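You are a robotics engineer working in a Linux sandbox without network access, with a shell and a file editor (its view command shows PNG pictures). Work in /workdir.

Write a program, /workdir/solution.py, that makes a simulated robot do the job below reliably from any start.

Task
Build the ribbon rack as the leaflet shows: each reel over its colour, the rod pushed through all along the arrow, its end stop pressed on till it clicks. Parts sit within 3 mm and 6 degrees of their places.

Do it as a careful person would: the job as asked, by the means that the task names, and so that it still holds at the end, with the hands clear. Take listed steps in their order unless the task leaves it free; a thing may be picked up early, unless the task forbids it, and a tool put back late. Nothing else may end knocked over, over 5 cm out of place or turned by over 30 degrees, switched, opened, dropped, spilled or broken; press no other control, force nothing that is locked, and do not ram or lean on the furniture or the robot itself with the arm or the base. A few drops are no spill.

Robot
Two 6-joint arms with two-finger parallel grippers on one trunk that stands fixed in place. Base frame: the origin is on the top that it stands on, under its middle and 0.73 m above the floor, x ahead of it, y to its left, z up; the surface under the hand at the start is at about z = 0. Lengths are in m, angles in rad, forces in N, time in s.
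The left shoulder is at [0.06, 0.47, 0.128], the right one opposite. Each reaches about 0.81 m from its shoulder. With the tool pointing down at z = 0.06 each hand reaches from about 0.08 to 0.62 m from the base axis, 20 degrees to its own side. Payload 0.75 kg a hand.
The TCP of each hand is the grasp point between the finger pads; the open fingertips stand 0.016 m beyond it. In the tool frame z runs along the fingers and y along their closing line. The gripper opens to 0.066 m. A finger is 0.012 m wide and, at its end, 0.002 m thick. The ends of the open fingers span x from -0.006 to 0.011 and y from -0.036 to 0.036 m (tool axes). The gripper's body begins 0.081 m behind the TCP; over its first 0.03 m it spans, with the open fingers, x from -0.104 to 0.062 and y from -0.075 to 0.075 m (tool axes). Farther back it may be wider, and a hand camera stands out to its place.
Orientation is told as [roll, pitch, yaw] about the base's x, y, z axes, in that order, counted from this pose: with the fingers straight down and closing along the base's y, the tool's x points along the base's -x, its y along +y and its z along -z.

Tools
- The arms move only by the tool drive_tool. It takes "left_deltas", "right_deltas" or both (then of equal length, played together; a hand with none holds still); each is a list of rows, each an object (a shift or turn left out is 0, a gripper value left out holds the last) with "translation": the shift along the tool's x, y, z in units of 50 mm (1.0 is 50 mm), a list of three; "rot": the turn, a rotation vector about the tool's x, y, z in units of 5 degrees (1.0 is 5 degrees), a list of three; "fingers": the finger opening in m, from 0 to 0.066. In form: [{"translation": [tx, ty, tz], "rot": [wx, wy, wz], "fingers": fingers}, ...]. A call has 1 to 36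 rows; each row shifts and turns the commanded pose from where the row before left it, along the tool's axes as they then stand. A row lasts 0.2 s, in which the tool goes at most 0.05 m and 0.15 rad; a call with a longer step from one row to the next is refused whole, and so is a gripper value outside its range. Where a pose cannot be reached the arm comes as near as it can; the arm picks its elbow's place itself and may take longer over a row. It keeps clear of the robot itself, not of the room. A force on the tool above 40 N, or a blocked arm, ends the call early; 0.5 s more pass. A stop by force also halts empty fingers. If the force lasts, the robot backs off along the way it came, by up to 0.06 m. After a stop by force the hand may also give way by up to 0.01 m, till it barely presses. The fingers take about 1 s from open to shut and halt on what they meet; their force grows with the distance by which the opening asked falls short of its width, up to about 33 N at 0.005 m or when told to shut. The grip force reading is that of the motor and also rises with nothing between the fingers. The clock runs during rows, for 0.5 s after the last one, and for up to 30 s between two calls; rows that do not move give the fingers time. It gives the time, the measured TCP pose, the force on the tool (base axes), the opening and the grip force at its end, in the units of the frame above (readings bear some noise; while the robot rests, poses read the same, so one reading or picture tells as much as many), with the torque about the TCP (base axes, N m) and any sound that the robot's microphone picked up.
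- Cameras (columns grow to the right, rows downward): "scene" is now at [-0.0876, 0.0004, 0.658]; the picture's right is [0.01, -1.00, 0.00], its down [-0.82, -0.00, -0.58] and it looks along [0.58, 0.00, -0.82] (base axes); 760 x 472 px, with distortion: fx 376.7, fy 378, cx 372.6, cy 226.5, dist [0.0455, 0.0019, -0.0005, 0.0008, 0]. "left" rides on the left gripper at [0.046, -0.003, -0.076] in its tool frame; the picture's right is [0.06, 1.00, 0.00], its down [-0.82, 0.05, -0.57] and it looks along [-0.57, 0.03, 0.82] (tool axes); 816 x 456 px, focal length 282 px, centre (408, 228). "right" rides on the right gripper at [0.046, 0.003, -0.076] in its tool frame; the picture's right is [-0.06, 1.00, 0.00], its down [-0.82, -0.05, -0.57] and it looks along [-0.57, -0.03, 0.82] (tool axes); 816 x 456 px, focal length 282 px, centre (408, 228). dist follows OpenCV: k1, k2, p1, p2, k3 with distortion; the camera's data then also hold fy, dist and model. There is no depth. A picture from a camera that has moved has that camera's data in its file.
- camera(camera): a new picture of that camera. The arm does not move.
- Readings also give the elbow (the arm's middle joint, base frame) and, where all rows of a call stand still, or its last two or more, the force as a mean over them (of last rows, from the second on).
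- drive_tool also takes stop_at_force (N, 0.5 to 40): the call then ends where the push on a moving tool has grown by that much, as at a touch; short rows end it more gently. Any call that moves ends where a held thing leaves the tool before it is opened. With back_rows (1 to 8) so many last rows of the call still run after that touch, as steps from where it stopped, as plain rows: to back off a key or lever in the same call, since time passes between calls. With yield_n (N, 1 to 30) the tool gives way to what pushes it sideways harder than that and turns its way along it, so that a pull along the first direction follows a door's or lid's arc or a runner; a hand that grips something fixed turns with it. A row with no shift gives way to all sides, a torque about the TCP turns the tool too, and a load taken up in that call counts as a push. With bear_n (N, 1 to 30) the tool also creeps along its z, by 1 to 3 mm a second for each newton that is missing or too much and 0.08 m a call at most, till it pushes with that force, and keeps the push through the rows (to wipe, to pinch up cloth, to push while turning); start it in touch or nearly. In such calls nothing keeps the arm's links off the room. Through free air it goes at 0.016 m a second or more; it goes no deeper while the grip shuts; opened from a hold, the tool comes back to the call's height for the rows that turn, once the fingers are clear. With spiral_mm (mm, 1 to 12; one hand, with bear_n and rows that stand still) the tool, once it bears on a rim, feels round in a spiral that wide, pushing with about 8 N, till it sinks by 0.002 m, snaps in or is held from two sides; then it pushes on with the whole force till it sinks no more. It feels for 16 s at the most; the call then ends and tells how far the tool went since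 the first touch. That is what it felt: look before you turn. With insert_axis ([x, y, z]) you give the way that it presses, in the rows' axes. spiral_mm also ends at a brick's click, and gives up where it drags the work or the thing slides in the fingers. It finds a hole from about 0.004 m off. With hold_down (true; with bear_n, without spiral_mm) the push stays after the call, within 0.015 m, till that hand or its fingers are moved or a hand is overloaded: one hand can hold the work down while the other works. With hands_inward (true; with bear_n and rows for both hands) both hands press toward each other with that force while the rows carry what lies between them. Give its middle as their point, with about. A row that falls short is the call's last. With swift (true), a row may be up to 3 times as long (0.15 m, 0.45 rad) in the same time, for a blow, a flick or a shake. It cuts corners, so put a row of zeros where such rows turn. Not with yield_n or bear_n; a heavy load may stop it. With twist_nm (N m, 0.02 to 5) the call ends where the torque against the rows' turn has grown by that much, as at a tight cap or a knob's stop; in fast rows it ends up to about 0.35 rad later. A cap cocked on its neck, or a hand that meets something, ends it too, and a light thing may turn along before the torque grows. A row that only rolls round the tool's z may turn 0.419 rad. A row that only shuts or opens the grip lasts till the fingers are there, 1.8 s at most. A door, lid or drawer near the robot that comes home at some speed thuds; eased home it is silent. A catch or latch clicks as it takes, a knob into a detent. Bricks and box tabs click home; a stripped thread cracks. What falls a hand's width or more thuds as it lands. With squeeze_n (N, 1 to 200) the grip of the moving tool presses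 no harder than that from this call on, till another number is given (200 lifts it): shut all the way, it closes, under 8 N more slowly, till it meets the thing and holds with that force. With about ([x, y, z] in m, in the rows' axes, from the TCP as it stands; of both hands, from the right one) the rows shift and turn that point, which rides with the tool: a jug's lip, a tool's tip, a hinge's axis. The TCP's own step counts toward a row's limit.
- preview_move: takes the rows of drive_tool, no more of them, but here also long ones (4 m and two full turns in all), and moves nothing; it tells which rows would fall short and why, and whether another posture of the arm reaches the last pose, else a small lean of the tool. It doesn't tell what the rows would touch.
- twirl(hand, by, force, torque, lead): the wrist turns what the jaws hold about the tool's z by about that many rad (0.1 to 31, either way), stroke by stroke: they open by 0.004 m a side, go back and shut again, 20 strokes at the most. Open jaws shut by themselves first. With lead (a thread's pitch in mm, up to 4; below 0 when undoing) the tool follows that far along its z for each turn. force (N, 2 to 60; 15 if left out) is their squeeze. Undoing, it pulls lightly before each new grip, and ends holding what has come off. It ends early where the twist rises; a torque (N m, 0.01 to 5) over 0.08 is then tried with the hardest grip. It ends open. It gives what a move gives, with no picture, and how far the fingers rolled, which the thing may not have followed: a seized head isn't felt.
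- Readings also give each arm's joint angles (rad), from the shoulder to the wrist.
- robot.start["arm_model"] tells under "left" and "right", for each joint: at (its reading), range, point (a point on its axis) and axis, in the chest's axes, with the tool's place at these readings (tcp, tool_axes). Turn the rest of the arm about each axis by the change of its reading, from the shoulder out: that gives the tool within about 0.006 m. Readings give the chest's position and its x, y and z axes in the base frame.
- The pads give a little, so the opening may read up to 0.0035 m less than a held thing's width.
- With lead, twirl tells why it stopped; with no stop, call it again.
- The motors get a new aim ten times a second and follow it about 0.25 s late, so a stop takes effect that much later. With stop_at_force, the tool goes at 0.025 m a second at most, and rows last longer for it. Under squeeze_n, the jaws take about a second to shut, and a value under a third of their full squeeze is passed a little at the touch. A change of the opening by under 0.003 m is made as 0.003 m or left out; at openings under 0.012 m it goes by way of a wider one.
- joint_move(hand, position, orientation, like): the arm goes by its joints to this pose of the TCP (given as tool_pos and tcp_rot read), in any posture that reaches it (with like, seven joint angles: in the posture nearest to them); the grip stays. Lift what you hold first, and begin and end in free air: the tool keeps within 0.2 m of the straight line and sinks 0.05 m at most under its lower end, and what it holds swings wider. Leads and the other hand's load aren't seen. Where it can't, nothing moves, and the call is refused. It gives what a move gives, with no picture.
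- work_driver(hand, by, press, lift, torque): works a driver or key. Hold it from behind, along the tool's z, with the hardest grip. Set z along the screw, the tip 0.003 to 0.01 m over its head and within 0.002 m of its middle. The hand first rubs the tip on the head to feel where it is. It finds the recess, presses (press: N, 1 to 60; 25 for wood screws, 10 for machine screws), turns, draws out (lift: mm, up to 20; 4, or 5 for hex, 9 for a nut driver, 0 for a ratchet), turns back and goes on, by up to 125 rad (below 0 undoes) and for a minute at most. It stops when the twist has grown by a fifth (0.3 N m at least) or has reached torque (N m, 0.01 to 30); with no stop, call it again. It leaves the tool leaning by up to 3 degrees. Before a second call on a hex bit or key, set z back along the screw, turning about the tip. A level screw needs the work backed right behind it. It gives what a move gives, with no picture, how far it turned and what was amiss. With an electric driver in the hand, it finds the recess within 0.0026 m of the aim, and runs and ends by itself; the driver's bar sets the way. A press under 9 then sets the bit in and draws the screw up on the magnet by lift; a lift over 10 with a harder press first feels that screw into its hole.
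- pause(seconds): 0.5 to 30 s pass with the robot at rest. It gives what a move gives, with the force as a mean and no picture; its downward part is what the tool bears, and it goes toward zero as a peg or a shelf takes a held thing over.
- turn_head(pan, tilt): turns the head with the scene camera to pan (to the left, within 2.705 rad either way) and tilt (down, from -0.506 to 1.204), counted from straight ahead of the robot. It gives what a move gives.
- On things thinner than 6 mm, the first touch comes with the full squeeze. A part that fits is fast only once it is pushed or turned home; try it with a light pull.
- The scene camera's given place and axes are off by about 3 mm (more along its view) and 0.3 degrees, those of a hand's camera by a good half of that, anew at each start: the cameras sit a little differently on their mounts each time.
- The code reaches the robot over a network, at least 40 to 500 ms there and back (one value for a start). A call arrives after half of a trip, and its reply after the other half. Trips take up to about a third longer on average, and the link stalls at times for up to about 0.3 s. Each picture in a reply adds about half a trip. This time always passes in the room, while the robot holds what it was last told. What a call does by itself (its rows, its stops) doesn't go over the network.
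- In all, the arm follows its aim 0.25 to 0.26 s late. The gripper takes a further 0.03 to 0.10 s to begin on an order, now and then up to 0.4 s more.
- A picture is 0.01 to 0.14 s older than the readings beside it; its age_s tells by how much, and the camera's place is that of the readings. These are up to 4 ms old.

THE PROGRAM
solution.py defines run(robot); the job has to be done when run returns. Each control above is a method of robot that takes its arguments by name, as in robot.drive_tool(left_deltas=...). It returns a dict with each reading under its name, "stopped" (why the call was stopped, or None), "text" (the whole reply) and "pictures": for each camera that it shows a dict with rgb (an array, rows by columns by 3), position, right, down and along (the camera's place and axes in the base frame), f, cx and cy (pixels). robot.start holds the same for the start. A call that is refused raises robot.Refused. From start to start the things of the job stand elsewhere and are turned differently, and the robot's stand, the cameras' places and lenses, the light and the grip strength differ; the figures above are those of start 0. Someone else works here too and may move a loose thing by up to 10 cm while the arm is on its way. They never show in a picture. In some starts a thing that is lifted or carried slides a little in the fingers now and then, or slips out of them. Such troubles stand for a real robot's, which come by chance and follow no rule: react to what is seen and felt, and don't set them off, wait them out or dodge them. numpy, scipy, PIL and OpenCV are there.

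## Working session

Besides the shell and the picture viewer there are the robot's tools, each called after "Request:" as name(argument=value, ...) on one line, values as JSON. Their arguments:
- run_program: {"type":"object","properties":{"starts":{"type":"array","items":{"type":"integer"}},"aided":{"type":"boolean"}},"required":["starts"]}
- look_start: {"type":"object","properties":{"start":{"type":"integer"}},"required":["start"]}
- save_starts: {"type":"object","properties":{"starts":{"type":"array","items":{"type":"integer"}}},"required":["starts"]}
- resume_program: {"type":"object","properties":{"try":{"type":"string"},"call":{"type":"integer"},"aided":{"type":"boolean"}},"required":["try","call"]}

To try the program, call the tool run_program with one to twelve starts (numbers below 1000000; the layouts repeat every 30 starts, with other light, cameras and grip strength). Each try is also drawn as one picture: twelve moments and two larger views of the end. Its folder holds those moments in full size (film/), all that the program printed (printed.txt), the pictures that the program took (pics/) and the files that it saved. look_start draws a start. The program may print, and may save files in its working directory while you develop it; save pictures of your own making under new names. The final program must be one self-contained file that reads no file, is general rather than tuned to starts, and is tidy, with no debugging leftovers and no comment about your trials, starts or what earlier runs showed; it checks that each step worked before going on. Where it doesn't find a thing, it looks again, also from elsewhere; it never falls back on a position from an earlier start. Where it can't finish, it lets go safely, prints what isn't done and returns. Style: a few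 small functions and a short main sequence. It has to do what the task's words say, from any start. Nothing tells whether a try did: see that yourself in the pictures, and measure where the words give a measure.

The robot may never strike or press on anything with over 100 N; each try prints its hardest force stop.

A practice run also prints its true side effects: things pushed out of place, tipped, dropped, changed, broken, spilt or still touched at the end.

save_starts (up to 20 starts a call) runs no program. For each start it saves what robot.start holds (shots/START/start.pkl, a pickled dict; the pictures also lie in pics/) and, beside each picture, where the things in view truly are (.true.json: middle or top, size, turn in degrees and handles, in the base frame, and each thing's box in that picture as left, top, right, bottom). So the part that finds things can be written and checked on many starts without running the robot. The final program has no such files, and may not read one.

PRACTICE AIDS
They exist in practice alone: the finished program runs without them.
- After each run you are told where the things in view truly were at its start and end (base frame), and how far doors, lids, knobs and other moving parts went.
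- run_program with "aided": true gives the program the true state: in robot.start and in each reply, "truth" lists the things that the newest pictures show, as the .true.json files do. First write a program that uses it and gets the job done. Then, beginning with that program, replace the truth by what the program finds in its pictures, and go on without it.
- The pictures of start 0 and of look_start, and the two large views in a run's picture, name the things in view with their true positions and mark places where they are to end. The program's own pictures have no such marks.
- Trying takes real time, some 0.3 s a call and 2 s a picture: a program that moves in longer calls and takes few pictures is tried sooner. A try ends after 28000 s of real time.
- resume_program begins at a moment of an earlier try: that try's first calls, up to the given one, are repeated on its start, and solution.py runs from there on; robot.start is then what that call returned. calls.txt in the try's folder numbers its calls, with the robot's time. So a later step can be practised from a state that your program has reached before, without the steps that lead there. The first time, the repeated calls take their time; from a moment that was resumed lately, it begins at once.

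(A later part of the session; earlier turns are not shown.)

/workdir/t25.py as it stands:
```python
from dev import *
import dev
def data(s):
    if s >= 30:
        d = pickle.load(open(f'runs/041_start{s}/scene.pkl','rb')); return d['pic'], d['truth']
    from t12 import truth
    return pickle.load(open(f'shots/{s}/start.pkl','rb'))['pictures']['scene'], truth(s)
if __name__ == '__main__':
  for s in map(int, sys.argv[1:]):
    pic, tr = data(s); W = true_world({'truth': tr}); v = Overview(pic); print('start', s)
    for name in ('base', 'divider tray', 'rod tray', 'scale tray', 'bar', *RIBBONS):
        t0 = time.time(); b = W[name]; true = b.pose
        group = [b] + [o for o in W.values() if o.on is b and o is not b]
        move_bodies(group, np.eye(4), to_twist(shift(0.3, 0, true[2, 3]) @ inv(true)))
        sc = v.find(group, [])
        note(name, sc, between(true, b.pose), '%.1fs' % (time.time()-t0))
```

```bash
cd /workdir && cat src/60_handling.py src/70_steps.py
```

```text
# ---------------------------------------------------------------- picking and placing

FLIPS = np.eye(4), turn(z=180)
BETWEEN_PADS = 1, 0, 1, 0, 1, 0
SNUG, LOOSE = (1, 1, 0.3, 1, 1, 1), (4, 4, 0.5, 0.5, 0.5, 4)


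def lean(pitch):
    """A tool that closes along y and points down and, by the pitch, along x; its camera is on the side of -x."""
    return turn(y=-pitch) @ DOWN


Way = namedtuple('Way', 'cost grip width taken_as put_as')


def worth(hand, way):
    """The least room that a way of moving a part leaves the arm, less the way's own cost."""
    return min(hand.margin(shift(z=z) @ pose @ way.grip) for pose in (way.taken_as, way.put_as) for z in (0, 0.095)) - way.cost


def crowding(hand, part, way):
    """A cost for fingers that come within 3 mm of the table or of other things, and for the hand within 12 mm."""
    fingers = np.vstack([(FINGER_POINTS + (0, way.width / 2 + 5, 0)) * (1, side, 1) for side in (-1, 1)]) * MM
    gaps = [3 * MM]
    for tool in (way.taken_as @ way.grip, way.put_as @ way.grip):
        near = [b for b in hand.world if b is not part and norm(b.pose[:3, 3] - tool[:3, 3]) < b.shape.radius + 0.13]
        for points, spare in ((apply(tool, fingers), 0), (apply(tool, HAND_BULK), 9 * MM)):
            gaps += [gap - spare for gap in (points[:, 2].min(), *(b.distance(points) for b in near))]
    return 3 * (3 - min(gaps) / MM)


def best_way(hand, part, ways):
    for way in sorted(ways, key=lambda way: crowding(hand, part, way) - worth(hand, way))[:20]:
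        hand.grip(way.width + 16)
        if all(hand.reaches(hand.as_read(pose @ way.grip)) for pose in (way.taken_as, way.put_as)):
            note(' WAY', hand.side, worth(hand, way), way.cost, crowding(hand, part, way), way.width, hand.inverse(way.taken_as @ way.grip).round().tolist(), hand.inverse(way.put_as @ way.grip).round().tolist())  # dev
            return way
        note(' refused', worth(hand, way))  # dev
    raise Trouble(f'the {hand.side} arm finds no way to reach the {part.name} and its place')


def backed(tool, distance):
    """This tool pose, drawn back (mm) as steeply as it can go without moving along its closing line."""
    way = np.array([0, 0, 1]) - tool[2, 1] * tool[:3, 1]
    return step(*way * distance / norm(way)) @ tool


def grasp(hand, part, way, clear, slack=None, gap=10):
    """Comes down on a part from so far (mm) above its grip and shuts the fingers on it."""
    part.pose, grip, width = way.taken_as, way.grip, way.width
    hand.grip(width + 24)
    hand.fly(step(z=25 + 30 * abs((part.pose @ grip)[2, 1])) @ backed(part.pose @ grip, clear))
    hand.sight(part.on, FIRST_LOOK)
    hand.move(backed(part.pose @ grip, clear + 5))
    view = hand.sight(part.on)
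    if not hand.measure(view, part, slack or (LOOSE if part.loose else SNUG)):
        shot(hand, view, 'missing')  # dev
        part.missing = True
        raise Lost(f'the {part.name} is not where it was')
    shot(hand, view, 'pick')  # dev
    goal = part.pose @ grip
    hand.grip(width + gap)
    hand.settle(backed(goal, clear), goal, (2, 1.5, 3, 1, 1, 1), tries=4)
    hand.sink(goal, pace=0.005)
    note('  at part', between(part.pose, hand.pose @ inv(grip)))  # dev
    hand.grip(0)
    if not -4 < hand.opening / MM - width < 0.8:
        raise Lost(f'the {part.name} was not gripped')
    hand.load, hand.way, part.on, part.loose, part.missing = part, way, None, False, False
    hand.hold = from_twist(between(hand.pose, goal) * BETWEEN_PADS) @ inv(grip)
    note('  hold', hand.opening * 1000, between(inv(grip), hand.hold))  # dev


def pick(hand, part, ways, clear, **options):
    """Takes a part in the best of these ways, unless the hand has it already, and returns that way."""
    if hand.load is not part:
        grasp(hand, part, best_way(hand, part, ways), clear, **options)
        hand.feel(step(z=15) @ hand.pose, pace=0.004)
        hand.move(hand.raised(hand.pose))
    return hand.way


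def let_go(hand, support, opening):
    part, hand.load = hand.load, None
    hand.grip(opening)
    part.on = support
    hand.feel(backed(hand.pose, 12), pace=0.003)
    hand.move(backed(hand.pose, 30))


def withdraw(hand):
    """Takes a hand up and away, with its load if it still has one."""
    if not hand.holds():
        if hand.load:
            hand.load.missing, hand.load = True, None
        hand.grip(hand.opening / MM + 10)
    hand.feel(backed(hand.pose, 12), pace=0.003)
    hand.park()


def tilted(seat, corner, offset, tilt):
    """A pose off the seat by a shift (mm), and turned about a corner of the part."""
    return seat @ step(*np.add(corner, offset)) @ turn(*tilt) @ inv(step(*corner))


def insert(hand, base, path, within, slip, short, tries=3):
    """Leads the load along a path into its seat. Tells whether it got to within so much (mm) of the path's end."""
    part = hand.load
    hand.fly(hand.carrying(step(z=25) @ path[0]))
    hand.measure(hand.sight(base, FIRST_LOOK), part, slip)
    for attempt in range(tries):
        hand.move(hand.carrying(step(z=4) @ path[0]), pace=0.008)
        view = hand.sight(base)
        hand.measure(view, part, np.multiply(slip, 1 + attempt))
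        shot(hand, view, 'above')  # dev
        hand.settle(hand.carrying(path[0]), hand.carrying(path[1]), within, hand.hold)
        lower = hand.sink(hand.carrying(path[1]))
        if path[2:]:
            hand.feel(*[lower @ hand.carrying(pose) for pose in path[2:]])
        view = hand.sight(base)
        hand.measure(view, part, slip)
        shot(hand, view, 'in')  # dev
        note(' INSERT', part.name, attempt, between(path[-1], part.pose), hand.force)  # dev
        if part.pose[2, 3] < path[-1][2, 3] + short * MM:
            return True
        hand.feel(step(z=15) @ hand.pose, pace=0.004)
    return False


def check_seated(hand, part, seat, slack):
    part.pose, part.loose = seat, True
    view = hand.sight(part.on)
    seen, miss = hand.measure(view, part, slack), between(seat, part.pose)
    note(' SEATED', part.name, seen, miss)  # dev
    shot(hand, view, 'seated')  # dev
    if not seen or norm(miss[:3]) > 3 * MM or norm(miss[3:]) > 5:
        raise Trouble(f'the {part.name} does not sit right')
    part.pose, part.loose = seat, False


def sits(part, seat):
    return part.on is not None and not part.loose and norm(part.pose[:3, 3] - seat[:3, 3]) < MM


def make_way(worker):
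    if worker.mate.pose[1, 3] * worker.mate.sign < 0.3:
        worker.mate.park()


def deliver(hands, part, base, seat, free_seats, ways, move):
    """Brings a part to its seat with one hand or, where none reaches both, by way of a free seat."""
    def value(plan):
        return min(max(worth(hand, way) for way in ways(a, b)) for hand, a, b in plan) - 7 * len(plan)
    for hand in hands:
        if hand.load is part:
            move(hand, part, base, seat)
    if sits(part, seat):
        return
    plans = [[(hand, part.pose, seat)] for hand in hands]
    first, second = sorted(hands, key=lambda hand: norm(hand.shoulder - part.pose[:3, 3]))
    plan = max(plans + [[(first, part.pose, via), (second, via, seat)] for via in free_seats], key=value)
    note('PLAN', part.name, [(hand.side, round(max(worth(hand, way) for way in ways(a, b))), round((inv(base.pose) @ b)[0, 3] * 1000)) for hand, a, b in plan])  # dev
    for hand, _, goal in plan:
        make_way(hand)
        move(hand, part, base, goal)


# ---------------------------------------------------------------- dividers and reels

def slot(base, x):
    return base.pose @ step(x, ROW, DECK - 12)


def cradle(base, x):
    return base.pose @ step(x, ROW, DECK + 29.3)


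def divider_ways(pose, seat):
    grips = [(abs(pitch - 20) / 10, step(z=36) @ turn(z=90) @ lean(pitch), 12) for pitch in range(-30, 41, 10)]
    grips += [(9, step(z=36) @ lean(pitch), 46) for pitch in (-25, -10, 10, 25)]
    return [Way(*grip, pose @ a, seat @ b) for grip in grips for a in FLIPS for b in FLIPS]


def reel_ways(pose, seat):
    in_tray = pose[2, 3] < (DECK + 20) * MM
    return [Way(abs(pitch - 18) / 10 + abs(roll) / 30, step(0, -3, 20.5) @ turn(z=90) @ lean(pitch) @ step(-8, 0, -16), 24,
                pose @ a @ turn(x=roll), seat @ b)
            for pitch in range(2, 43, 8) for roll in ((-30, -15, 0) if in_tray else (0,)) for a in FLIPS for b in FLIPS]


def stand_on_deck(hand, base, part):
    """Sets a divider down in front of the slots, so that it can be taken anew."""
    x, _, _ = (inv(base.pose) @ hand.way.put_as)[:3, 3] / MM
    spots = [shift(*apply(base.pose, np.array([at, -33, DECK]) * MM) - hand.way.put_as[:3, 3]) @ hand.way.put_as
             for at in sorted(CRADLES.values(), key=lambda at: abs(at - x))]
    spot = max(spots, key=lambda spot: min(hand.margin(hand.carrying(spot)), 8))
    hand.fly(hand.carrying(step(z=20) @ spot))
    hand.sink(hand.carrying(spot))
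    let_go(hand, base, hand.way.width + 12)
    part.pose, part.loose = spot, True


def move_divider(hand, part, base, seat):
    way = pick(hand, part, divider_ways(part.pose, seat), 45, gap=12)
    path = [tilted(way.put_as, (6, 23, 0), offset, (-5 * k, 5 * k)) for *offset, k in
            ((-1, -3, 21, 1), (-1, -3, 9, 1), (1.5, 2, 7, 1), (1, 1.5, 4, 0.4), (0, 0, 1, 0))]
    if not insert(hand, base, path, (0.8, 1.5, 3.5, 1, 1, 0.8), (1, 0.5, 0.2, 1, 0.5, 0.5), 4.5, tries=2):
        stand_on_deck(hand, base, part)
        raise Trouble('the divider does not go in')
    let_go(hand, base, way.width + 12)
    check_seated(hand, part, way.put_as, (1, 0.3, 2, 1, 1, 1))


def move_reel(hand, part, base, seat):
    way = pick(hand, part, reel_ways(part.pose, seat), 15)
    path = [way.put_as @ step(z=z) for z in (52, 3.5)]
    if not insert(hand, base, path, (0.7, 2, 3, 9, 1, 1), (1, 0.5, 0.5, 0.01, 0.5, 0.5), 13):
        raise Trouble(f'the {part.name} does not go in')
    let_go(hand, base, 32)
    check_seated(hand, part, way.put_as, (1, 0.3, 2, 0.01, 1, 1))


def from_the_right(base, places):
    return sorted(places, key=lambda x: slot(base, x)[1, 3])


def set_divider(hands, kit, part, x, free):
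    deliver(hands, part, kit.base, slot(kit.base, x), [slot(kit.base, at) for at in free], divider_ways, move_divider)


def set_reel(hands, kit, part, x, free):
    deliver(hands, part, kit.base, cradle(kit.base, x), [cradle(kit.base, at) for at in free], reel_ways, move_reel)
```

```bash
cd /workdir && cat src/75_rod.py src/78_bar.py src/90_main.py
```

```text
# ---------------------------------------------------------------- rod and end stop

HEAD, GRIP, THREAD, HALFWAY = -116, -50, 229, 150
ROUND, SHAFT = 21.6, 9.8
ROLLS = 0, -15, 15, -30, 30, -42, 42


def by_ends(hands, base):
    """The hand on the side of the arrow, and the other."""
    return sorted(hands, key=lambda hand: -hand.sign * base.pose[1, 0])


def rod_seat(base):
    return base.pose @ step(2.8, ROW, AXLE - 0.8) @ turn(z=180)


def threaded(base, depth, tip=0, head=6):
    """The rod with its tip so deep behind the first divider's face, and its two ends so much too high (mm)."""
    return tilted(rod_seat(base), (125.5, 0, 0), (depth - THREAD, 0, tip), (0, np.degrees((head - tip) / 240)))


def tips_below(pitch, depth):
    """A leaning grip whose lowest fingertip corner reaches so far (mm) below the part's axis."""
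    angle = np.radians(pitch)
    return lean(pitch) @ step(-2, 0, (depth - 6 * abs(np.sin(angle))) / np.cos(angle) - 15.7)


def round_ways(pose, seat, grip, pitches, depths, rolls=ROLLS, seat_rolls=(0,), width=ROUND):
    """Grips across a round part that lies along x; the hand may lean aside by any of the rolls to take it and to put it."""
    return [Way(abs(pitch - pitches[0]) / 8 + (abs(a) + abs(b)) / 10 + (depths[0] - depth) / 2,
                turn(x=b) @ grip @ tips_below(pitch, depth), width, pose @ turn(x=a - b), seat)
            for pitch in pitches for depth in depths for a in rolls for b in seat_rolls]


def threading_ways(hand, base, *choices):
    """Grips on the rod's shaft, dearer where they leave the hand little room at either end of its stroke."""
    ways = round_ways(hand.world.rod.pose, threaded(base, 0), step(GRIP), *choices, (0, -15, 15), SHAFT)
    rooms = [min(hand.margin(threaded(base, depth) @ way.grip) for depth in (-60, HALFWAY)) for way in ways]
    return [way._replace(cost=way.cost + max(10 - room, 0)) for way, room in zip(ways, rooms)]


def lookouts(hand, base):
    """Poses from which a hand sees the arrow's end of the rack: from right above the axle, and from the robot's side."""
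    side = -np.sign(base.pose[0, 1])
    above = [base.pose @ step(x, ROW, z) @ lean(pitch) for x in (20, -20, -60, -100, -140) for z, pitch in ((150, 20), (150, 35), (135, 45))]
    beside = [base.pose @ step(x, ROW + 100 * side, 100) @ turn(z=-side * yaw) @ lean(pitch)
              for x, yaw in ((60, 36), (20, 30), (-20, 26), (-60, 22)) for pitch in (45, 35)]
    return [max(poses, key=lambda pose: min(hand.margin(hand.raised(pose)), hand.margin(pose), 10)) for poses in (above, beside)]


def aim_rod(hand, base, slack):
    """The other hand looks where the rod is: sideways and lengthways from above, then its height from the side."""
    mate, rod, fixed = hand.mate, hand.load, 0.01
    mate.grip(66)
    slacks = (7, slack, fixed, fixed, fixed, slack / 4), (fixed, fixed, slack, fixed, slack / 4, fixed)
    for lookout, free in zip(lookouts(mate, base), slacks):
        mate.fly(lookout)
        hand.take(mate.reply)
        view = mate.sight(base, FIRST_LOOK)
        seen = mate.measure(view, rod, free)
        shot(mate, view, 'rod', [rod])  # dev
        if not seen:
            raise Lost(f'the rod is not seen in the {hand.side} hand')
        hand.pose = hand.carrying(rod.pose)


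def rod_depth(base, rod):
    return THREAD + between(rod_seat(base), rod.pose)[0] / MM


def push_rod(hand, base, depth, low):
    """Pushes the rod on, its tip aimed so low (mm). It ran freely if it kept up and the other hand saw the rack stay."""
    hand.feel(hand.carrying(threaded(base, depth, -low, 6 - depth / 57)), pace=0.003)
    before = base.pose
    hand.mate.measure(hand.mate.picture(), base, (7, 2, 0.01, 0.01, 0.01, 1))
    note(' PUSH', float(depth), between(before, base.pose), between(rod_seat(base), hand.load.pose), hand.force)  # dev
    return between(before, base.pose)[0] > -1.7 * MM and rod_depth(base, hand.load) > depth - 15


def enter_rod(hand, base):
    for attempt in range(4):
        for slack in (12, 3):
            hand.move(hand.carrying(threaded(base, -45, slack - 3, slack + 3)), pace=0.008)
            aim_rod(hand, base, slack)
        start, onward = (hand.carrying(threaded(base, depth)) for depth in (-9, 0))
        hand.settle(start, onward, (3, 1, 1, 9, 0.6, 0.6), hand.hold @ step(125.5))
        if all(push_rod(hand, base, depth, low) for depth, low in ((4, 0), (12, 1), (20, 3))):
            return
    raise Trouble('the rod does not find the first hole')


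def drive_rod(hand, base, end):
    """Pushes the rod on till it is so deep, or home. Where it catches, it is drawn back and led in lower."""
    rod = hand.load
    for low in range(5, 10):
        depth, free = rod_depth(base, rod), True
        while free and depth < end:
            depth = min(depth + (18 if depth < THREAD - 25 else 5), end)
            free = push_rod(hand, base, depth, low)
        if free or rod_depth(base, rod) > THREAD - 8:
            hand.feel(hand.carrying(threaded(base, rod_depth(base, rod), 0, 0)))
            return
        push_rod(hand, base, rod_depth(base, rod) - 15, low)
    raise Trouble('the rod does not go through')


def pass_rod(giver, base, rod):
    """Fetches the rod and holds it out over the rack, where the other hand takes it."""
    taker, side = giver.mate, -np.sign(base.pose[0, 1])
    shown = base.pose @ step(30, 60 * side, 135) @ turn(z=180)
    ways = round_ways(rod.pose, shown, step(38) @ turn(z=180), (45,), (10, 7, 4), width=SHAFT)
    make_way(giver)
    pick(giver, rod, ways, 25)
    giver.fly(giver.carrying(shown))
    giver.sight(base, FIRST_LOOK)
    giver.move(giver.carrying(shown), pace=0.008)
    rod.on, rod.loose = base, True
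    ways = threading_ways(taker, base, (33, 28, 40), (12,), (0, -15, 15))
    try:
        grasp(taker, rod, best_way(taker, rod, ways), 25, slack=(1, 5, 5, 0.01, 3, 2), gap=18)
    finally:
        rod.on = None
    giver.load = None
    giver.grip(30)
    giver.move(backed(giver.pose, 20), shift(*-0.06 * giver.pose[:3, 2]) @ backed(giver.pose, 20), pace=0.008)
    giver.park()


def thread_rod(hands, kit):
    """Holds the rod by its shaft, where it cannot sag in the fingers, and leads it in till the dividers bear it."""
    (hand, mate), base, rod = by_ends(hands, kit.base), kit.base, kit.rod
    if hand.load is not rod and (mate.load is rod or rod.pose[1, 3] * hand.sign < -0.05):
        pass_rod(mate, base, rod)
    make_way(hand)
    pick(hand, rod, threading_ways(hand, base, (28, 18, 38), (12, 8, 4), ROLLS), 25)
    hand.fly(hand.carrying(threaded(base, -60, 30, 30)))
    try:
        enter_rod(hand, base)
        drive_rod(hand, base, HALFWAY)
    except Trouble:
        if rod_depth(base, rod) > -10 and hand.holds():
            hand.feel(hand.carrying(threaded(base, -45)), pace=0.004)
        raise
    depth = rod_depth(base, rod)
    let_go(hand, base, 24)
    rod.pose = threaded(base, depth, 0, 0)
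    for part in (rod, *kit.reels):
        part.loose = True


def hold_head(hand, base, rod):
    ways = round_ways(rod.pose, rod_seat(base), step(HEAD - 1), (30, 20, 40), (10,), (0,))
    grasp(hand, rod, best_way(hand, rod, ways), 25, slack=(4, 0.5, 0.5, 0.01, 0.1, 0.2))
    rod.loose = True


def push_rod_home(hands, kit):
    (hand, mate), base, rod = by_ends(hands, kit.base), kit.base, kit.rod
    mate.fly(lookouts(mate, base)[1])
    mate.sight(base, FIRST_LOOK)
    hold_head(hand, base, rod)
    try:
        drive_rod(hand, base, THREAD + 22)
    finally:
        depth = min(rod_depth(base, rod), THREAD)
        let_go(hand, base, 34)
        rod.pose = threaded(base, depth, 0, 0)
    mate.park()


def lay_in_groove(hand, base, stop):
    """Lays the end stop where either hand can take it."""
    seats = [base.pose @ step(x, GROOVE, DECK + 10.7) @ turn(z=180) for x in (0, 30, -30, 60)]
    seat = max(seats, key=lambda seat: min(h.margin(seat @ lean(20 * -h.sign)) for h in (hand, hand.mate)))
    pick(hand, stop, round_ways(stop.pose, seat, step(), (10, 0, 20, -10, 30), (5.5,), (0,), (0, -15, 15)), 20)
    if not insert(hand, base, [step(z=z) @ seat for z in (12, 0)], (3, 1, 3, 9, 2, 2), (1, 0.2, 1, 0.01, 1, 0.5), 2):
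        raise Trouble('the end stop does not come to lie in the groove')
    let_go(hand, base, 28)
    stop.pose, stop.loose = seat, True


def stop_seat(base):
    return rod_seat(base) @ step(120.5)


def press_together(hands, relaxed, force):
    """The first hand pushes with this force and the second against it. Tells whether something clicked."""
    rows = {}
    for hand, q, sign in zip(hands, relaxed, (1, -1)):
        aims = [hand.forward(a) for a in np.linspace(hand.inverse(hand.aim), q + hand.strain(sign * force), 5)[1:]]
        rows[hand.side + '_deltas'], hand.aim = hand.rows(aims) + [{}], aims[-1]
    reply = hands[0].robot.drive_tool(**rows)
    for hand in hands:
        hand.take(reply)
        hand.aim, hand.goal = hand.reading if reply['stopped'] else hand.aim, hand.reading
    note(' PRESS', norm(force), reply.get('heard'), reply['stopped'], hands[0].force, hands[1].force)  # dev
    return bool(reply.get('heard'))


def press_stop(hand, base, stop):
    """Leads the stop onto the tip and presses, harder and harder, against the hand at the head till it clicks."""
    hands, seat, slip = (hand, hand.mate), stop_seat(base), (1, 0.2, 1, 0.01, 1, 0.5)
    hand.fly(hand.carrying(seat @ step(45, 0, 30)))
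    hand.measure(hand.sight(base, FIRST_LOOK), stop, slip)
    for attempt in range(4):
        hand.move(hand.carrying(seat @ step(32, 0, 12)), pace=0.008)
        view = hand.sight(base)
        hand.measure(view, stop, slip)
        shot(hand, view, 'before')  # dev
        hand.settle(hand.carrying(seat @ step(22)), hand.carrying(seat), (3, 1, 1, 9, 1.5, 1.5), hand.hold)
        hand.feel(hand.carrying(seat @ step(6)))
        relaxed = [h.inverse(h.aim) for h in hands]
        for force in (6, 11, 16, 20, 24, 28, 33):
            clicked = press_together(hands, relaxed, -force * seat[:3, 0])
            note('   at', between(seat, stop.pose))  # dev
            if clicked or between(seat, stop.pose)[0] > 9 * MM:
                break
        press_together(hands, relaxed, np.zeros(3))
        if clicked:
            return
        hand.feel(hand.carrying(seat @ step(30)), pace=0.004)
    raise Trouble('the end stop does not click')


def set_stop(hands, kit):
    """One hand holds the rod's head while the other presses the end stop on; the first brings it over, if need be."""
    (mate, hand), base, rod, stop = by_ends(hands, kit.base), kit.base, kit.rod, kit.stop
    if mate.load is stop or (stop.on is not base and hand.load is not stop and stop.pose[1, 3] * hand.sign < -0.05):
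        lay_in_groove(mate, base, stop)
    make_way(hand)
    seat, depth = stop_seat(base), 8 if stop.on is base else 5.5
    pick(hand, stop, round_ways(stop.pose, seat, turn(z=180), (30, 20, 40), (depth,), (0, 15, -15)), 20)
    hand.fly(hand.carrying(seat @ step(70, 0, 60)))
    hold_head(mate, base, rod)
    mate.load, rod.on = None, base
    press_stop(hand, base, stop)
    let_go(hand, base, 34)
    stop.pose, stop.loose = seat, True
    withdraw(mate)


# ---------------------------------------------------------------- guide bar and scale

GROOVE_DEPTH = 12


def bar_seat(base):
    return base.pose @ step(0, PEGS[0][1], DECK + 4)


def bar_ways(pose, seat):
    """Grips near one end, from where the camera sees along the bar to its other end."""
    return [Way(abs(pitch - 25) / 8 + (x + 100) / 8, step(x) @ tips_below(pitch, -2), 14, pose @ a, seat @ b)
            for x in (-100, -60) for pitch in range(-5, 46, 10) for a in FLIPS for b in FLIPS]


def move_bar(hand, bar, base, seat):
    way = pick(hand, bar, bar_ways(bar.pose, seat), 20)
    path = [tilted(way.put_as, (-115, 0, 0), (0, 0, z), (0, -pitch)) for z, pitch in ((20, 1), (9, 1), (1, 0))]
    if not insert(hand, base, path, (1.2, 0.7, 2, 2, 0.6, 0.25), (1, 0.3, 1, 0.3, 1.5, 0.5), 3):
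        raise Trouble('the guide bar does not go onto the pegs')
    let_go(hand, base, 22)
    check_seated(hand, bar, way.put_as, (0.5, 0.5, 1, 0.3, 1.5, 0.3))


def scale_seat(base):
    return base.pose @ step(0, GROOVE, DECK - GROOVE_DEPTH)


def scale_ways(pose, seat):
    """In its holder the scale shows its numbers to the robot; in the groove they have to face the rack's front."""
    back = seat[:3, 1] if norm(pose[:3, 3] - seat[:3, 3]) < 0.03 else (1, 0, 0)
    pose = max((pose @ flip for flip in FLIPS), key=lambda pose: pose[:3, 1] @ back)
    return [Way(abs(pitch - 15) / 8, step(-85, 0, 30) @ tips_below(pitch, 16), 3, pose @ a, seat @ a)
            for pitch in (-5, 5, 15, 25, 35, 45) for a in FLIPS]


def move_scale(hand, scale, base, seat):
    way = pick(hand, scale, scale_ways(scale.pose, seat), 25, gap=14)
    away = np.sign(way.put_as[:3, 1] @ base.pose[:3, 1])
    path = [tilted(way.put_as, (-101.6, -1.45 * away, 0), (x, y * away, GROOVE_DEPTH + z), (roll * away, -pitch))
            for x, y, z, roll, pitch in ((4, -0.5, 6, 10, 4), (4, -0.5, -3, 10, 4), (-2, 0, -6, 2, 4), (-1.5, 0, -8, 0, 1), (0, 0, -11, 0, 0))]
    if not insert(hand, base, path, (2, 0.6, 2, 1, 0.6, 0.3), (1.5, 0.3, 1.5, 0.5, 3, 0.5), 8):
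        raise Trouble('the scale does not go into the groove')
    let_go(hand, base, 12)
    check_seated(hand, scale, way.put_as, (0.5, 0.3, 2, 1, 1, 0.3))


def set_bar(hands, kit):
    deliver(hands, kit.bar, kit.base, bar_seat(kit.base), [], bar_ways, move_bar)


def set_scale(hands, kit):
    deliver(hands, kit.scale, kit.base, scale_seat(kit.base), [], scale_ways, move_scale)


# ---------------------------------------------------------------- the job

GLANCES = (0, 0), (0.3, 0.08), (-0.3, 0.08), (0, -0.15)
TRIES = 4


def survey(robot, kit, supports, near):
    """Finds these supports with the things on them, turning the head to look again where one is missed."""
    pan, tilt = robot.start['head pan, tilt']
    for glance, (aside, down) in enumerate(GLANCES):
        if glance:
            robot.turn_head(pan=pan + aside, tilt=tilt + down)
        view = Overview(robot.camera(camera='scene')['pictures']['scene'])
        supports = [support for support in supports if not kit.locate(view, support, near)]
        overview(view, kit)  # dev
        if not supports:
            return
    raise Trouble(f'the {supports[0].name} is not found')


def go_home(hand):
    hand.take(hand.robot.joint_move(hand=hand.side, position=hand.home[:3, 3].tolist(), orientation=[0, 0, 0]))
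    hand.aim = hand.goal = hand.home


def get_ready(robot, kit):
    hands = [Hand(robot, side, kit) for side in ('left', 'right')]
    hands[0].mate, hands[1].mate = hands[::-1]
    for hand in hands:
        go_home(hand)
        hand.calibrate()
    return hands


def recover(robot, hands, kit):
    """Takes the hands out of the way and looks anew where the things are."""
    for hand in sorted(hands, key=lambda hand: bool(hand.load)):
        withdraw(hand)
        if not hand.load:
            go_home(hand)
    free, before = [b for b in kit.parts if all(b is not hand.load for hand in hands)], kit.base.pose
    wanted = [kit.base, *(b.on for b in free if b.on), *(b for b in free if b.missing)]
    survey(robot, kit, list(dict.fromkeys(wanted)), 0.15)
    for hand in hands:
        if hand.load:
            hand.way = hand.way._replace(put_as=kit.base.pose @ inv(before) @ hand.way.put_as)


def steps(kit):
    """The leaflet's steps, each as its name, its function and what that needs besides the hands and the kit."""
    slots, cradles = from_the_right(kit.base, SLOTS), from_the_right(kit.base, CRADLES.values())
    dividers, reels = sorted(kit.dividers, key=lambda b: b.pose[1, 3]), {CRADLES[b.name]: b for b in kit.reels}
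    return [*((f'divider {i + 1}', set_divider, dividers[i], x, slots[i + 1:]) for i, x in enumerate(slots)),
            *((reels[x].name, set_reel, reels[x], x, cradles[i + 1:]) for i, x in enumerate(cradles)),
            ('threading the rod', thread_rod), ('pushing the rod home', push_rod_home), ('end stop', set_stop),
            ('guide bar', set_bar), ('scale', set_scale)]


def persist(robot, hands, kit, name, task, *needs):
    save(name, kit, hands)  # dev
    for tries_left in range(TRIES, 0, -1):
        try:
            return task(hands, kit, *needs)
        except (Trouble, robot.Refused) as trouble:
            print(f'{name}: {trouble}')
            note('TROUBLE', name, trouble)  # dev
            if tries_left == 1:
                raise
            save(f'{name} trouble{tries_left}', kit, hands)  # dev
            recover(robot, hands, kit)


def put_down(hand):
    """Lays the load on the barest spot of the table within the hand's reach."""
    load, others = hand.load, [b for b in hand.world if b is not hand.load]
    points = apply(load.pose, np.linspace(0, load.shape.corners[::5], 5).reshape(-1, 3))
    moves = [shift(*np.r_[(x, y * hand.sign) - load.pose[:2, 3], -points[:, 2].min()]) for x in np.arange(0.1, 0.6, 0.05) for y in np.arange(0.1, 0.5, 0.05)]
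    best = max(moves, key=lambda move: min(hand.margin(move @ hand.pose) * 2 * MM,
                                           *(b.distance(apply(move, points)) for b in others))) @ hand.pose
    hand.fly(step(z=25) @ best)
    hand.sink(best)
    let_go(hand, load, hand.way.width + 12)


def finish(robot, hands):
    for hand in hands:
        try:
            withdraw(hand)
            if hand.load:
                put_down(hand)
                hand.park()
        except (Trouble, robot.Refused) as trouble:
            print(f'The {hand.side} hand could not be taken clear: {trouble}')


def run(robot):
    robot = Counted(robot)  # dev
    kit, hands, todo = Kit(), [], [('the whole rack',)]
    try:
        hands = get_ready(robot, kit)
        survey(robot, kit, [b for b in kit if b.on is b], 1.0)
        todo = steps(kit)
        while todo:
            persist(robot, hands, kit, *todo[0])
            del todo[0]
    except (Trouble, robot.Refused) as trouble:
        print(f"Not done: {', '.join(name for name, *_ in todo)} ({trouble}).")
    finish(robot, hands)
```

```bash
cd /workdir && cat dev.py build.py dry.py ed.py; cat t27.py; nproc; free -g
```

```text
import glob, pickle, time, json, sys
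for _f in sorted(glob.glob('/workdir/src/*.py')):
    exec(compile(open(_f).read(), _f, 'exec'), globals())
np.set_printoptions(precision=3, suppress=True, linewidth=170)
from mont import mont
def things(r):
    T = {}
    for t in r['truth']: T.setdefault(t['name'], []).append(t)
    return T
def flat(t): return shift(*t['centre'][:2]) @ turn(z=t['yaw'])
def tool_of(r, h):
    P = shift(*r[h+'_tool_pos']); P[:3,:3] = Rotation.from_euler('xyz', r[h+'_tcp_rot']).as_matrix() @ np.diag([-1.,1,-1]); return P
def mmdeg(t): return np.r_[t[:3]*1000, t[3:]].round(2)
def draw(view, bodies, others=(), s=1, spacing=3, raw=None):
    a = cv2.resize(np.uint8(view.rgb if raw is None else raw)[..., ::-1], None, fx=s, fy=s, interpolation=cv2.INTER_CUBIC)
    o = Outline(view, list(bodies), list(others), spacing); m = o.matches(view)
    for p, k in zip(view.project(o.points)[0], m):
        cv2.circle(a, tuple(np.int32(((p+.5)*s-.5)*16)), 10 if s > 1 else 6, (0, 255, 0) if k > .5 else (0, 255, 255) if k > .2 else (0, 0, 255), -1, cv2.LINE_AA, 4)
    return a
def snap(robot, state, cam, name):
    c = robot.camera(camera=cam)
    pickle.dump({'pic': c['pictures'][cam], 'truth': c.get('truth'), 'r': {k: v for k, v in state.items() if k not in ('pictures',)}, 'cam': cam}, open('%s.pkl' % name, 'wb'))
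    return c
def P(xyz, yaw=0, pitch=0, roll=0): return shift(*xyz) @ turn(z=yaw) @ turn(y=pitch) @ turn(x=roll) @ DOWN
def note(*a):
    out=[]
    for x in a:
        if isinstance(x, np.ndarray) and x.shape == (6,): out.append('['+' '.join('%.1f' % v for v in mmdeg(x))+']')
        elif isinstance(x, (float, np.floating)): out.append('%.2f' % x)
        else: out.append(str(x))
    with open('log.txt', 'a') as f: print(*out, file=f)
COUNT=[0]
def shot(hand, view, name, bodies=None, s=1):
    bodies = bodies or [b for b in hand.world if norm(b.pose[:3,3]-hand.pose[:3,3])<.2+b.shape.radius]
    cv2.imwrite('d%03d_%s.jpg' % (COUNT[0], name), draw(view, bodies, hand.clutter(bodies), s=s)); note('  [d%03d_%s call %d]' % (COUNT[0], name, CALLS[0])); COUNT[0]+=1
def true_world(start):
    T = things(start); W = {}
    W['base'] = Body('base', BASE, flat(T['rack base'][0]))
    c = np.array([t['centre'] for t in T['divider']]); m = c.mean(0); d = c[-1]-c[0]; yaw = np.degrees(np.arctan2(d[1], d[0]))
    W['divider tray'] = Body('divider tray', DIVIDER_TRAY, shift(*m[:2]) @ turn(z=yaw))
    for i in range(6): W['divider%d' % i] = Body('divider%d' % i, DIVIDER, W['divider tray'].pose @ shift((2.5-i)*.044, 0, .006))
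    c = {k: np.array(T[k.replace(' reel',' ribbon reel')][0]['centre']) for k in RIBBONS}; yaw = T['red ribbon reel'][0]['yaw']-90
    W['reel tray'] = Body('reel tray', REEL_TRAY, shift(*np.mean(list(c.values()), 0)[:2]) @ turn(z=yaw))
    for k in RIBBONS: W[k] = Body(k, REELS[k], shift(*c[k]) @ turn(z=yaw))
    t = T['reel rod'][0]; W['rod tray'] = Body('rod tray', ROD_TRAY, flat(t) @ turn(z=90)); W['rod'] = Body('rod', ROD, W['rod tray'].pose @ shift(z=.025))
    W['stop'] = Body('stop', STOP, W['rod tray'].pose @ shift(0, -.051, .016))
    W['bar'] = Body('bar', BAR, flat(T['guide bar'][0]))
    W['scale tray'] = Body('scale tray', SCALE_TRAY, flat(T['brass inch scale'][0])); W['scale'] = Body('scale', SCALE, W['scale tray'].pose @ shift(z=.004))
    for k, b in W.items():
        if k.startswith('divider'): b.on = W['divider tray']
        if k in RIBBONS: b.on = W['reel tray']
        if k in ('rod', 'stop'): b.on = W['rod tray']
        if k == 'scale': b.on = W['scale tray']
    return W
LOG=[]
_take=Arm.take
def take(self, reply):
    _take(self, reply)
_play=Arm.play_out
def play_out(self, aims, **o):
    try: _play(self, aims, **o)
    finally:
        LOG.append(dict(side=self.side, t=self.reply['time'], aim=self.inverse(aims[-1]), q=self.joints, f=self.force, m=np.array(self.reply[self.side+'_torque']), n=len(aims)))
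        if len(LOG) % 10 == 0: pickle.dump(LOG, open('log.pkl', 'wb'))
Arm.play_out=play_out
def truth_of(robot, name, near, cam='scene'):
    T = things(robot.camera(camera=cam)).get(name, [])
    return min(T, key=lambda t: norm(np.array(t['centre'])-near)) if T else None

CALLS=[0]
class Counted:
    def __init__(self, robot): self.r = robot; self.start = robot.start; self.Refused = robot.Refused
    def __getattr__(self, name):
        f = getattr(self.r, name)
        def g(**k):
            CALLS[0] += 1
            return f(**k)
        return g
def begin(robot):
    W = true_world(robot.start); world = list(W.values())
    hands = [Hand(robot, side, world) for side in ('left', 'right')]
    hands[0].mate, hands[1].mate = hands[::-1]
    for a in hands:
        p = [.3, .4*a.sign, .26]
        a.take(robot.joint_move(hand=a.side, position=p, orientation=[0, 0, 0])); a.aim = P(p)
        a.calibrate()
    return W, hands
def save(name, W, hands):
    r = hands[0].robot
    for h in hands: h.robot = None
    pickle.dump((W, hands, CALLS[0]), open(name.replace(' ', '_') + '.state', 'wb'))
    for h in hands: h.robot = r
    note('SAVED', name, 'after call', CALLS[0], 'time', max(h.reply['time'] for h in hands))
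def load(path, robot):
    W, hands, CALLS[0] = pickle.load(open(path, 'rb'))
    for h in hands: h.robot = robot
    if not hasattr(W, 'leaflet'):
        import t31
        W.leaflet = Body('leaflet', LEAFLET, np.eye(4)); W.append(W.leaflet); W.locate(t31.scene(path.split('/')[-2]), W.leaflet)
        W.parts = [*W.dividers, *W.reels, W.rod, W.stop, W.bar, W.scale]
        for r in W.reels: r.name += ' reel'
        for h in hands: h.way = None
    hands[0].mate, hands[1].mate = hands[::-1]
    return W, hands

SIGHTS=[]
_sight=Hand.sight
def sight(self, support, *a, **k):
    v=_sight(self, support, *a, **k)
    SIGHTS.append((self.side, support.name, self.reading, self.pose, self.load and self.load.name)); pickle.dump(SIGHTS, open('sights.pkl','wb'))
    return v
Hand.sight=sight
def keep(hand, view, name):
    r=hand.robot; hand.robot=hand.mate.robot=None; sl=view.slopes; view.slopes=None; rgb=view.rgb; view.rgb=np.float16(rgb)
    pickle.dump((hand, view), open(name+'.view','wb')); hand.robot=hand.mate.robot=r; view.slopes=sl; view.rgb=rgb
def reshape(W):
    for k, b in W.items():
        b.shape = DIVIDER if k[:-1] == 'divider' else REELS[k] if k in REELS else globals()[k.upper().replace(' ', '_')]
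def true_in(robot, name, frame, cam):
    T = things(robot.camera(camera=cam)); t = T.get(name, [None])[0]
    if t: return (apply(inv(frame), t['centre'])*1000).round(1).tolist(), t.get('yaw'), t.get('tilt'), t.get('foot_top_z'), T.get('rack base', [{}])[0].get('centre')
def overview(view, kit):
    cv2.imwrite('d%03d_scene.jpg' % COUNT[0], draw(view, list(kit), [], s=2)); note('  [d%03d_scene call %d]' % (COUNT[0], CALLS[0])); COUNT[0]+=1
import glob, sys
text = ''.join(open(f).read() for f in sorted(glob.glob('/workdir/src/*.py')))
if 'dev' in sys.argv:
    open('/workdir/solution.py', 'w').write("import sys; sys.path.insert(0,'/workdir')\nfrom dev import *\n")
else:
    open('/workdir/solution.py', 'w').write(''.join(l for l in text.splitlines(True) if not l.rstrip().endswith('# dev')))
from dev import *
import dev, os
from t12 import truth
OUT=[]
dev.note=lambda *a: OUT.append(a)
dev.shot=dev.save=lambda *a,**k: None
dev.SAG=dev.SAG*0; dev.PLAY=dev.PLAY*0
Arm.play_out=dev._play
class Fake:
    class Refused(Exception): pass
    def __init__(s, start): s.start=start; s.r={k:v for k,v in start.items()}; s.r['stopped']=None; s.r['text']=''; s.hands={}; s.worst={}; s.rows=0; s.info={}
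    def put(s, side, P):
        s.r[side+'_tool_pos']=P[:3,3].tolist(); s.r[side+'_tcp_rot']=Rotation.from_matrix(P[:3,:3]@DOWN[:3,:3].T).as_euler('xyz').tolist()
    def joint_move(s, hand, position, orientation): s.put(hand, shift(*position)@DOWN); return dict(s.r)
    def preview_move(s, **k): return {'text':''}
    def low(s,k,v,info=''):
        if v<s.worst.get(k,99): s.worst[k]=v; s.info[(id(s.worst),k)]=info
    def drive_tool(s, **k):
        s.r['heard']='click' if len(k)>1 else None
        for side in ('left','right'):
            h=s.hands[side]; P=tool_of(s.r,side)
            for row in k.get(side+'_deltas',[]):
                s.rows+=1
                if 'fingers' in row:
                    if row['fingers']>0: s.r[side+'_gripper_width']=row['fingers']
                    else: s.r[side+'_gripper_width']=(WIDTH[0]-1)*MM
                if 'rot' in row:
                    assert norm(row['translation'])<=1 and norm(row['rot'])*5<=8.59, row
                    P=P@from_twist(np.r_[np.array(row['translation'])*.05, np.array(row['rot'])*5])
                    pts=apply(P,HAND_BULK); s.low('room',h.room(P),'%s q%s z%.0f'%(side[0],h.inverse(P).round().astype(int).tolist(),P[2,3]/MM)); s.low('self',h.clearance(apply(P,HAND_CORNERS)))
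                    if h.load: pts=np.vstack([pts,apply(P,np.linspace(0,apply(h.hold,h.load.shape.corners[::5]),8).reshape(-1,3))])
                    s.low('free',h.world.free_space(pts)/MM)
                    body=apply(P,HAND_BULK[HAND_BULK[:,2]<0])
                    d,n=min((b.distance(body),b.name) for b in h.world if b is not h.world.leaflet and b is not h.load and norm(b.pose[:3,3]-P[:3,3])<.25 or b is h.world.base); s.low('body',d/MM,'%s %s lean%.0f z%.0f'%(side[0],n,np.degrees(np.arccos(min(-P[2,2],1))),P[2,3]/MM))
                    m=apply(tool_of(s.r,h.mate.side),HAND_BULK); s.low('mate',norm(m[:,None]-apply(P,HAND_BULK),axis=2).min()/MM)
            s.put(side,P)
        return dict(s.r)
WIDTH=[0]
_grasp=dev.grasp
def grasp(hand,part,way,*a,**k): WIDTH[0]=way.width; _grasp(hand,part,way,*a,**k)
dev.grasp=grasp
Hand.sight=lambda self,*a,**k: None
Hand.measure=lambda self,*a,**k: True
Hand.picture=lambda self: None
def world(s):
    st=pickle.load(open(f'shots/{s}/start.pkl','rb')); T=things({'truth':truth(s)})
    K=Kit(); W=true_world({'truth':truth(s)})
    for b,n in ((K.base,'base'),(K.bar,'bar'),(K.dividers[0].on,'divider tray'),(K.rod.on,'rod tray'),(K.scale.on,'scale tray'),(K.reels[0].on,'reel tray')):
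        move_bodies(K.split(b)[0],np.eye(4),to_twist(W[n].pose))
    for r,n in zip(K.reels,RIBBONS): r.name,r.shape,r.pose=n,REELS[n],W[n].pose
    ok=K.locate(Overview(st['pictures']['scene']),K.leaflet)
    return st,K
if __name__=='__main__':
  for s in map(int,sys.argv[1:]):
    try: st,K=world(s)
    except KeyError as e: print(s,'no truth',e); continue
    R=Fake(st); hands=[Hand(R,side,K) for side in ('left','right')]; hands[0].mate,hands[1].mate=hands[::-1]; R.hands={h.side:h for h in hands}
    for h in hands: go_home(h)
    groups={}; t0=time.time()
    for name,task,*needs in steps(K):
        R.worst=groups.setdefault('div' if 'divider' in name else 'reel' if 'reel' in name else name.split()[0][:5],{})
        try: task(hands,K,*needs)
        except Trouble as e: print(s,name,'TROUBLE',e); break
    R.worst=groups.setdefault('end',{}); finish(R,hands)
    lim=dict(room=5,self=3,free=20,body=12,mate=40)
    print(s,'leaf %.2f %.2f %.0f wall %.2f'%(*K.leaflet.pose[:2,3],heading(K.leaflet.pose),K.sides[0]),'rows',R.rows,'|',' '.join(f'{g}:'+','.join(f'{k}={v:.0f}({R.info[(id(w),k)]})' for k,v in w.items() if v<lim[k]) for g,w in groups.items() if any(v<lim[k] for k,v in w.items())),'| fly',sum(a[0]=='  FLY' for a in OUT),'%.0fs'%(time.time()-t0),flush=True)
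    if os.environ.get('V'):
        for a in OUT:
            if a[0] in ('  FLY',' WAY','PLAN'): print(*[round(x,1) if isinstance(x,float) else x for x in a])
    OUT.clear()
def sub(f,a,b):
    f='/workdir/src/'+f+'.py'; s=open(f).read(); assert s.count(a)==1,(f,a,s.count(a)); open(f,'w').write(s.replace(a,b))
def cut(f,a,b,new):
    f='/workdir/src/'+f+'.py'; s=open(f).read(); i=s.index(a); j=s.index(b,i) if b else len(s); open(f,'w').write(s[:i]+new+s[j:])
from t25 import *
import dev
for s in map(int, sys.argv[1:]):
    pic, tr = data(s); v = Overview(pic); K = Kit(); t0 = time.time(); T = things({'truth': tr})
    log = []; dev.note = lambda *a: log.append(a)
    ok = [K.locate(v, b) for b in K if b.on is b]
    out = []
    for name, b in [('rack base', K.base), ('guide bar', K.bar), ('divider', K.dividers[0]), ('reel rod', K.rod), ('brass inch scale', K.scale)] + [(r.name + ' ribbon reel', r) for r in K.reels[::4]]:
        if name not in T: continue
        t = min(T[name], key=lambda t: norm(b.pose[:2, 3] - t['centre'][:2]))
        m = 360 if name in ('rack base', 'reel rod') else 180; dy = (heading(b.pose) - t['yaw'] - (90 if 'reel' in name else 0) + m/2) % m - m/2
        out.append('%s %.0f,%.0f,%.1f' % (name[:5], *(b.pose[:2, 3] - t['centre'][:2])*1000, dy))
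    print(s, ''.join(str(int(o)) for o in ok), ' '.join('%.2f' % max(a[3:]) for a in log if len(a) > 3), '|', ' | '.join(out), ''.join(r.name[0] for r in K.reels), '%.0fs' % (time.time()-t0), flush=True)
2
               total        used        free      shared  buff/cache   available
Mem:               3           0           3           0           0           3
Swap:              0           0           0
```

```bash
cd /workdir && ls shots; V=1 python3 dry.py 14 2>&1 | tail -12
```

```text
0
1
10
11
12
13
14
15
16
17
18
19
2
20
21
22
23
24
25
26
27
28
29
3
4
5
6
7
8
9
 WAY left 9.7 2.4 5.9 24 [-50.0, -1.0, 136.0, 70.0, 28.0, -100.0] [-84.0, 54.0, 49.0, 41.0, 86.0, -106.0]
PLAN purple reel [('left', 16, 80)]
 WAY left 16.0 0.0 5.7 24 [-28.0, 0.0, 124.0, 9.0, 38.0, -25.0] [-62.0, 44.0, 59.0, -18.0, 82.0, 106.0]
 WAY right 14.5 1.5 1.4 9.8 [61.0, 22.0, 123.0, -16.0, 80.0, 146.0] [51.0, 10.0, 110.0, 54.0, 45.0, -89.0]
 WAY left 14.5 1.5 0.0 9.8 [-73.0, 20.0, 91.0, -2.0, 36.0, 3.0] [-47.0, -2.0, 135.0, -51.0, 34.0, 63.0]
 WAY left 14.8 1.2 0.0 21.6 [-65.0, 13.0, 113.0, -6.0, 35.0, 14.0] [-67.0, 25.0, 96.0, -4.0, 39.0, 11.0]
 WAY right 14.5 1.2 0.0 21.6 [52.0, 16.0, 128.0, -29.0, 69.0, 153.0] [30.0, 16.0, 116.0, 54.0, 50.0, -111.0]
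 WAY left 14.8 1.2 0.0 21.6 [-67.0, 25.0, 96.0, -4.0, 39.0, 11.0] [-67.0, 25.0, 96.0, -4.0, 39.0, 11.0]
PLAN guide bar [('right', 16, 0)]
 WAY right 16.0 0.0 3.0 14 [-14.0, 26.0, 107.0, 26.0, 61.0, -129.0] [38.0, 25.0, 101.0, 32.0, 48.0, -88.0]
PLAN scale [('right', 9, 0)]
 WAY right 9.3 2.5 2.7 3 [86.0, 21.0, 106.0, 1.0, 58.0, 13.0] [63.0, 54.0, 49.0, 4.0, 73.0, 137.0]
```

```bash
cd /workdir && sed -i "s/(r.name + ' ribbon reel', r)/(r.name.replace(' reel', ' ribbon reel'), r)/" t27.py && (timeout 550 python3 t27.py 30 31 32 33 34 35 36 37 38 39)
```

```text
30 1111111 0.88 0.88 0.90 0.90 0.84 0.81 0.80 | rack  -6,1,0.5 | guide -5,1,0.4 | divid -6,1,-0.1 | reel  -3,3,-0.5 | brass -3,0,-0.3 | yello -3,3,-0.4 | green -4,3,-0.4 ypbrg 46s
31 1111111 0.89 0.86 0.85 0.94 0.86 0.80 0.80 | rack  -1,-2,0.6 | guide 0,-2,0.6 | divid -4,-2,0.1 | reel  -1,-4,0.2 | brass -1,-2,-0.2 | green -2,0,-0.9 | yello -0,1,-0.9 grbpy 40s
32 1111111 0.88 0.91 0.90 0.88 0.85 0.75 0.80 | rack  1,-2,-0.3 | guide -1,-0,-0.1 | divid 2,-4,0.3 | reel  1,2,0.4 | brass 2,-0,-0.5 | green 2,-4,-0.3 | yello 3,-4,-0.3 grbpy 39s
33 1111111 0.89 0.93 0.89 0.91 0.86 0.79 0.81 | rack  -3,-0,-0.1 | guide -4,-0,0.3 | divid -3,-1,0.2 | reel  -3,2,-0.4 | brass -2,0,-0.5 | yello 1,-0,-0.8 | green -2,1,-0.8 ypbrg 38s
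34 1111111 0.84 0.80 0.85 0.85 0.80 0.73 0.78 | rack  7,3,-0.1 | guide 9,3,-0.4 | divid 4,2,0.1 | reel  8,3,0.5 | brass 7,2,-0.1 | green 5,6,0.1 | yello 4,6,0.1 grbpy 46s
35 1111111 0.85 0.74 0.79 0.87 0.79 0.69 0.72 | rack  -2,-1,0.7 | guide -0,-3,-0.2 | divid -3,0,0.1 | reel  -1,-1,-0.3 | brass -1,-0,0.5 | yello -2,2,0.2 | green -1,2,0.2 ypbrg 44s
36 1111111 0.85 0.92 0.86 0.83 0.83 0.74 0.76 | rack  1,-0,-0.3 | guide 2,1,0.3 | divid 2,-0,0.3 | reel  4,1,0.0 | brass 2,0,-0.0 | yello 1,2,0.1 | green 1,1,0.1 ypbrg 46s
37 1111111 0.88 0.92 0.91 0.93 0.84 0.78 0.82 | rack  4,3,-0.4 | guide 2,2,0.2 | divid 2,2,0.1 | reel  4,1,0.5 | brass 4,1,0.1 | green 4,4,-0.4 | yello 5,4,-0.4 grbpy 34s
38 1111111 0.88 0.89 0.90 0.92 0.83 0.76 0.79 | rack  -1,4,0.2 | guide -2,6,-0.1 | divid -1,4,-0.0 | reel  0,5,-0.4 | brass 0,4,0.2 | green 1,6,0.1 | yello 1,6,0.1 grbpy 39s
39 1111111 0.85 0.82 0.88 0.87 0.84 0.75 0.79 | rack  4,-0,-0.0 | guide 3,-1,0.1 | divid 2,-0,0.2 | reel  5,1,-0.2 | brass 2,-1,0.2 | green 5,1,-0.4 | yello 6,2,-0.4 grbpy 40s
```

```bash
cd /workdir && (V=1 python3 dry.py 14 2>&1 | grep -v "WAY\|PLAN" | cut -c1-400)
```

```text
14 scale TROUBLE the right arm cannot reach [0.308 0.027 0.136]
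14 leaf 0.42 -0.12 -91 wall -0.64 rows 4242 | threa:mate=34() | fly 0 21s
```

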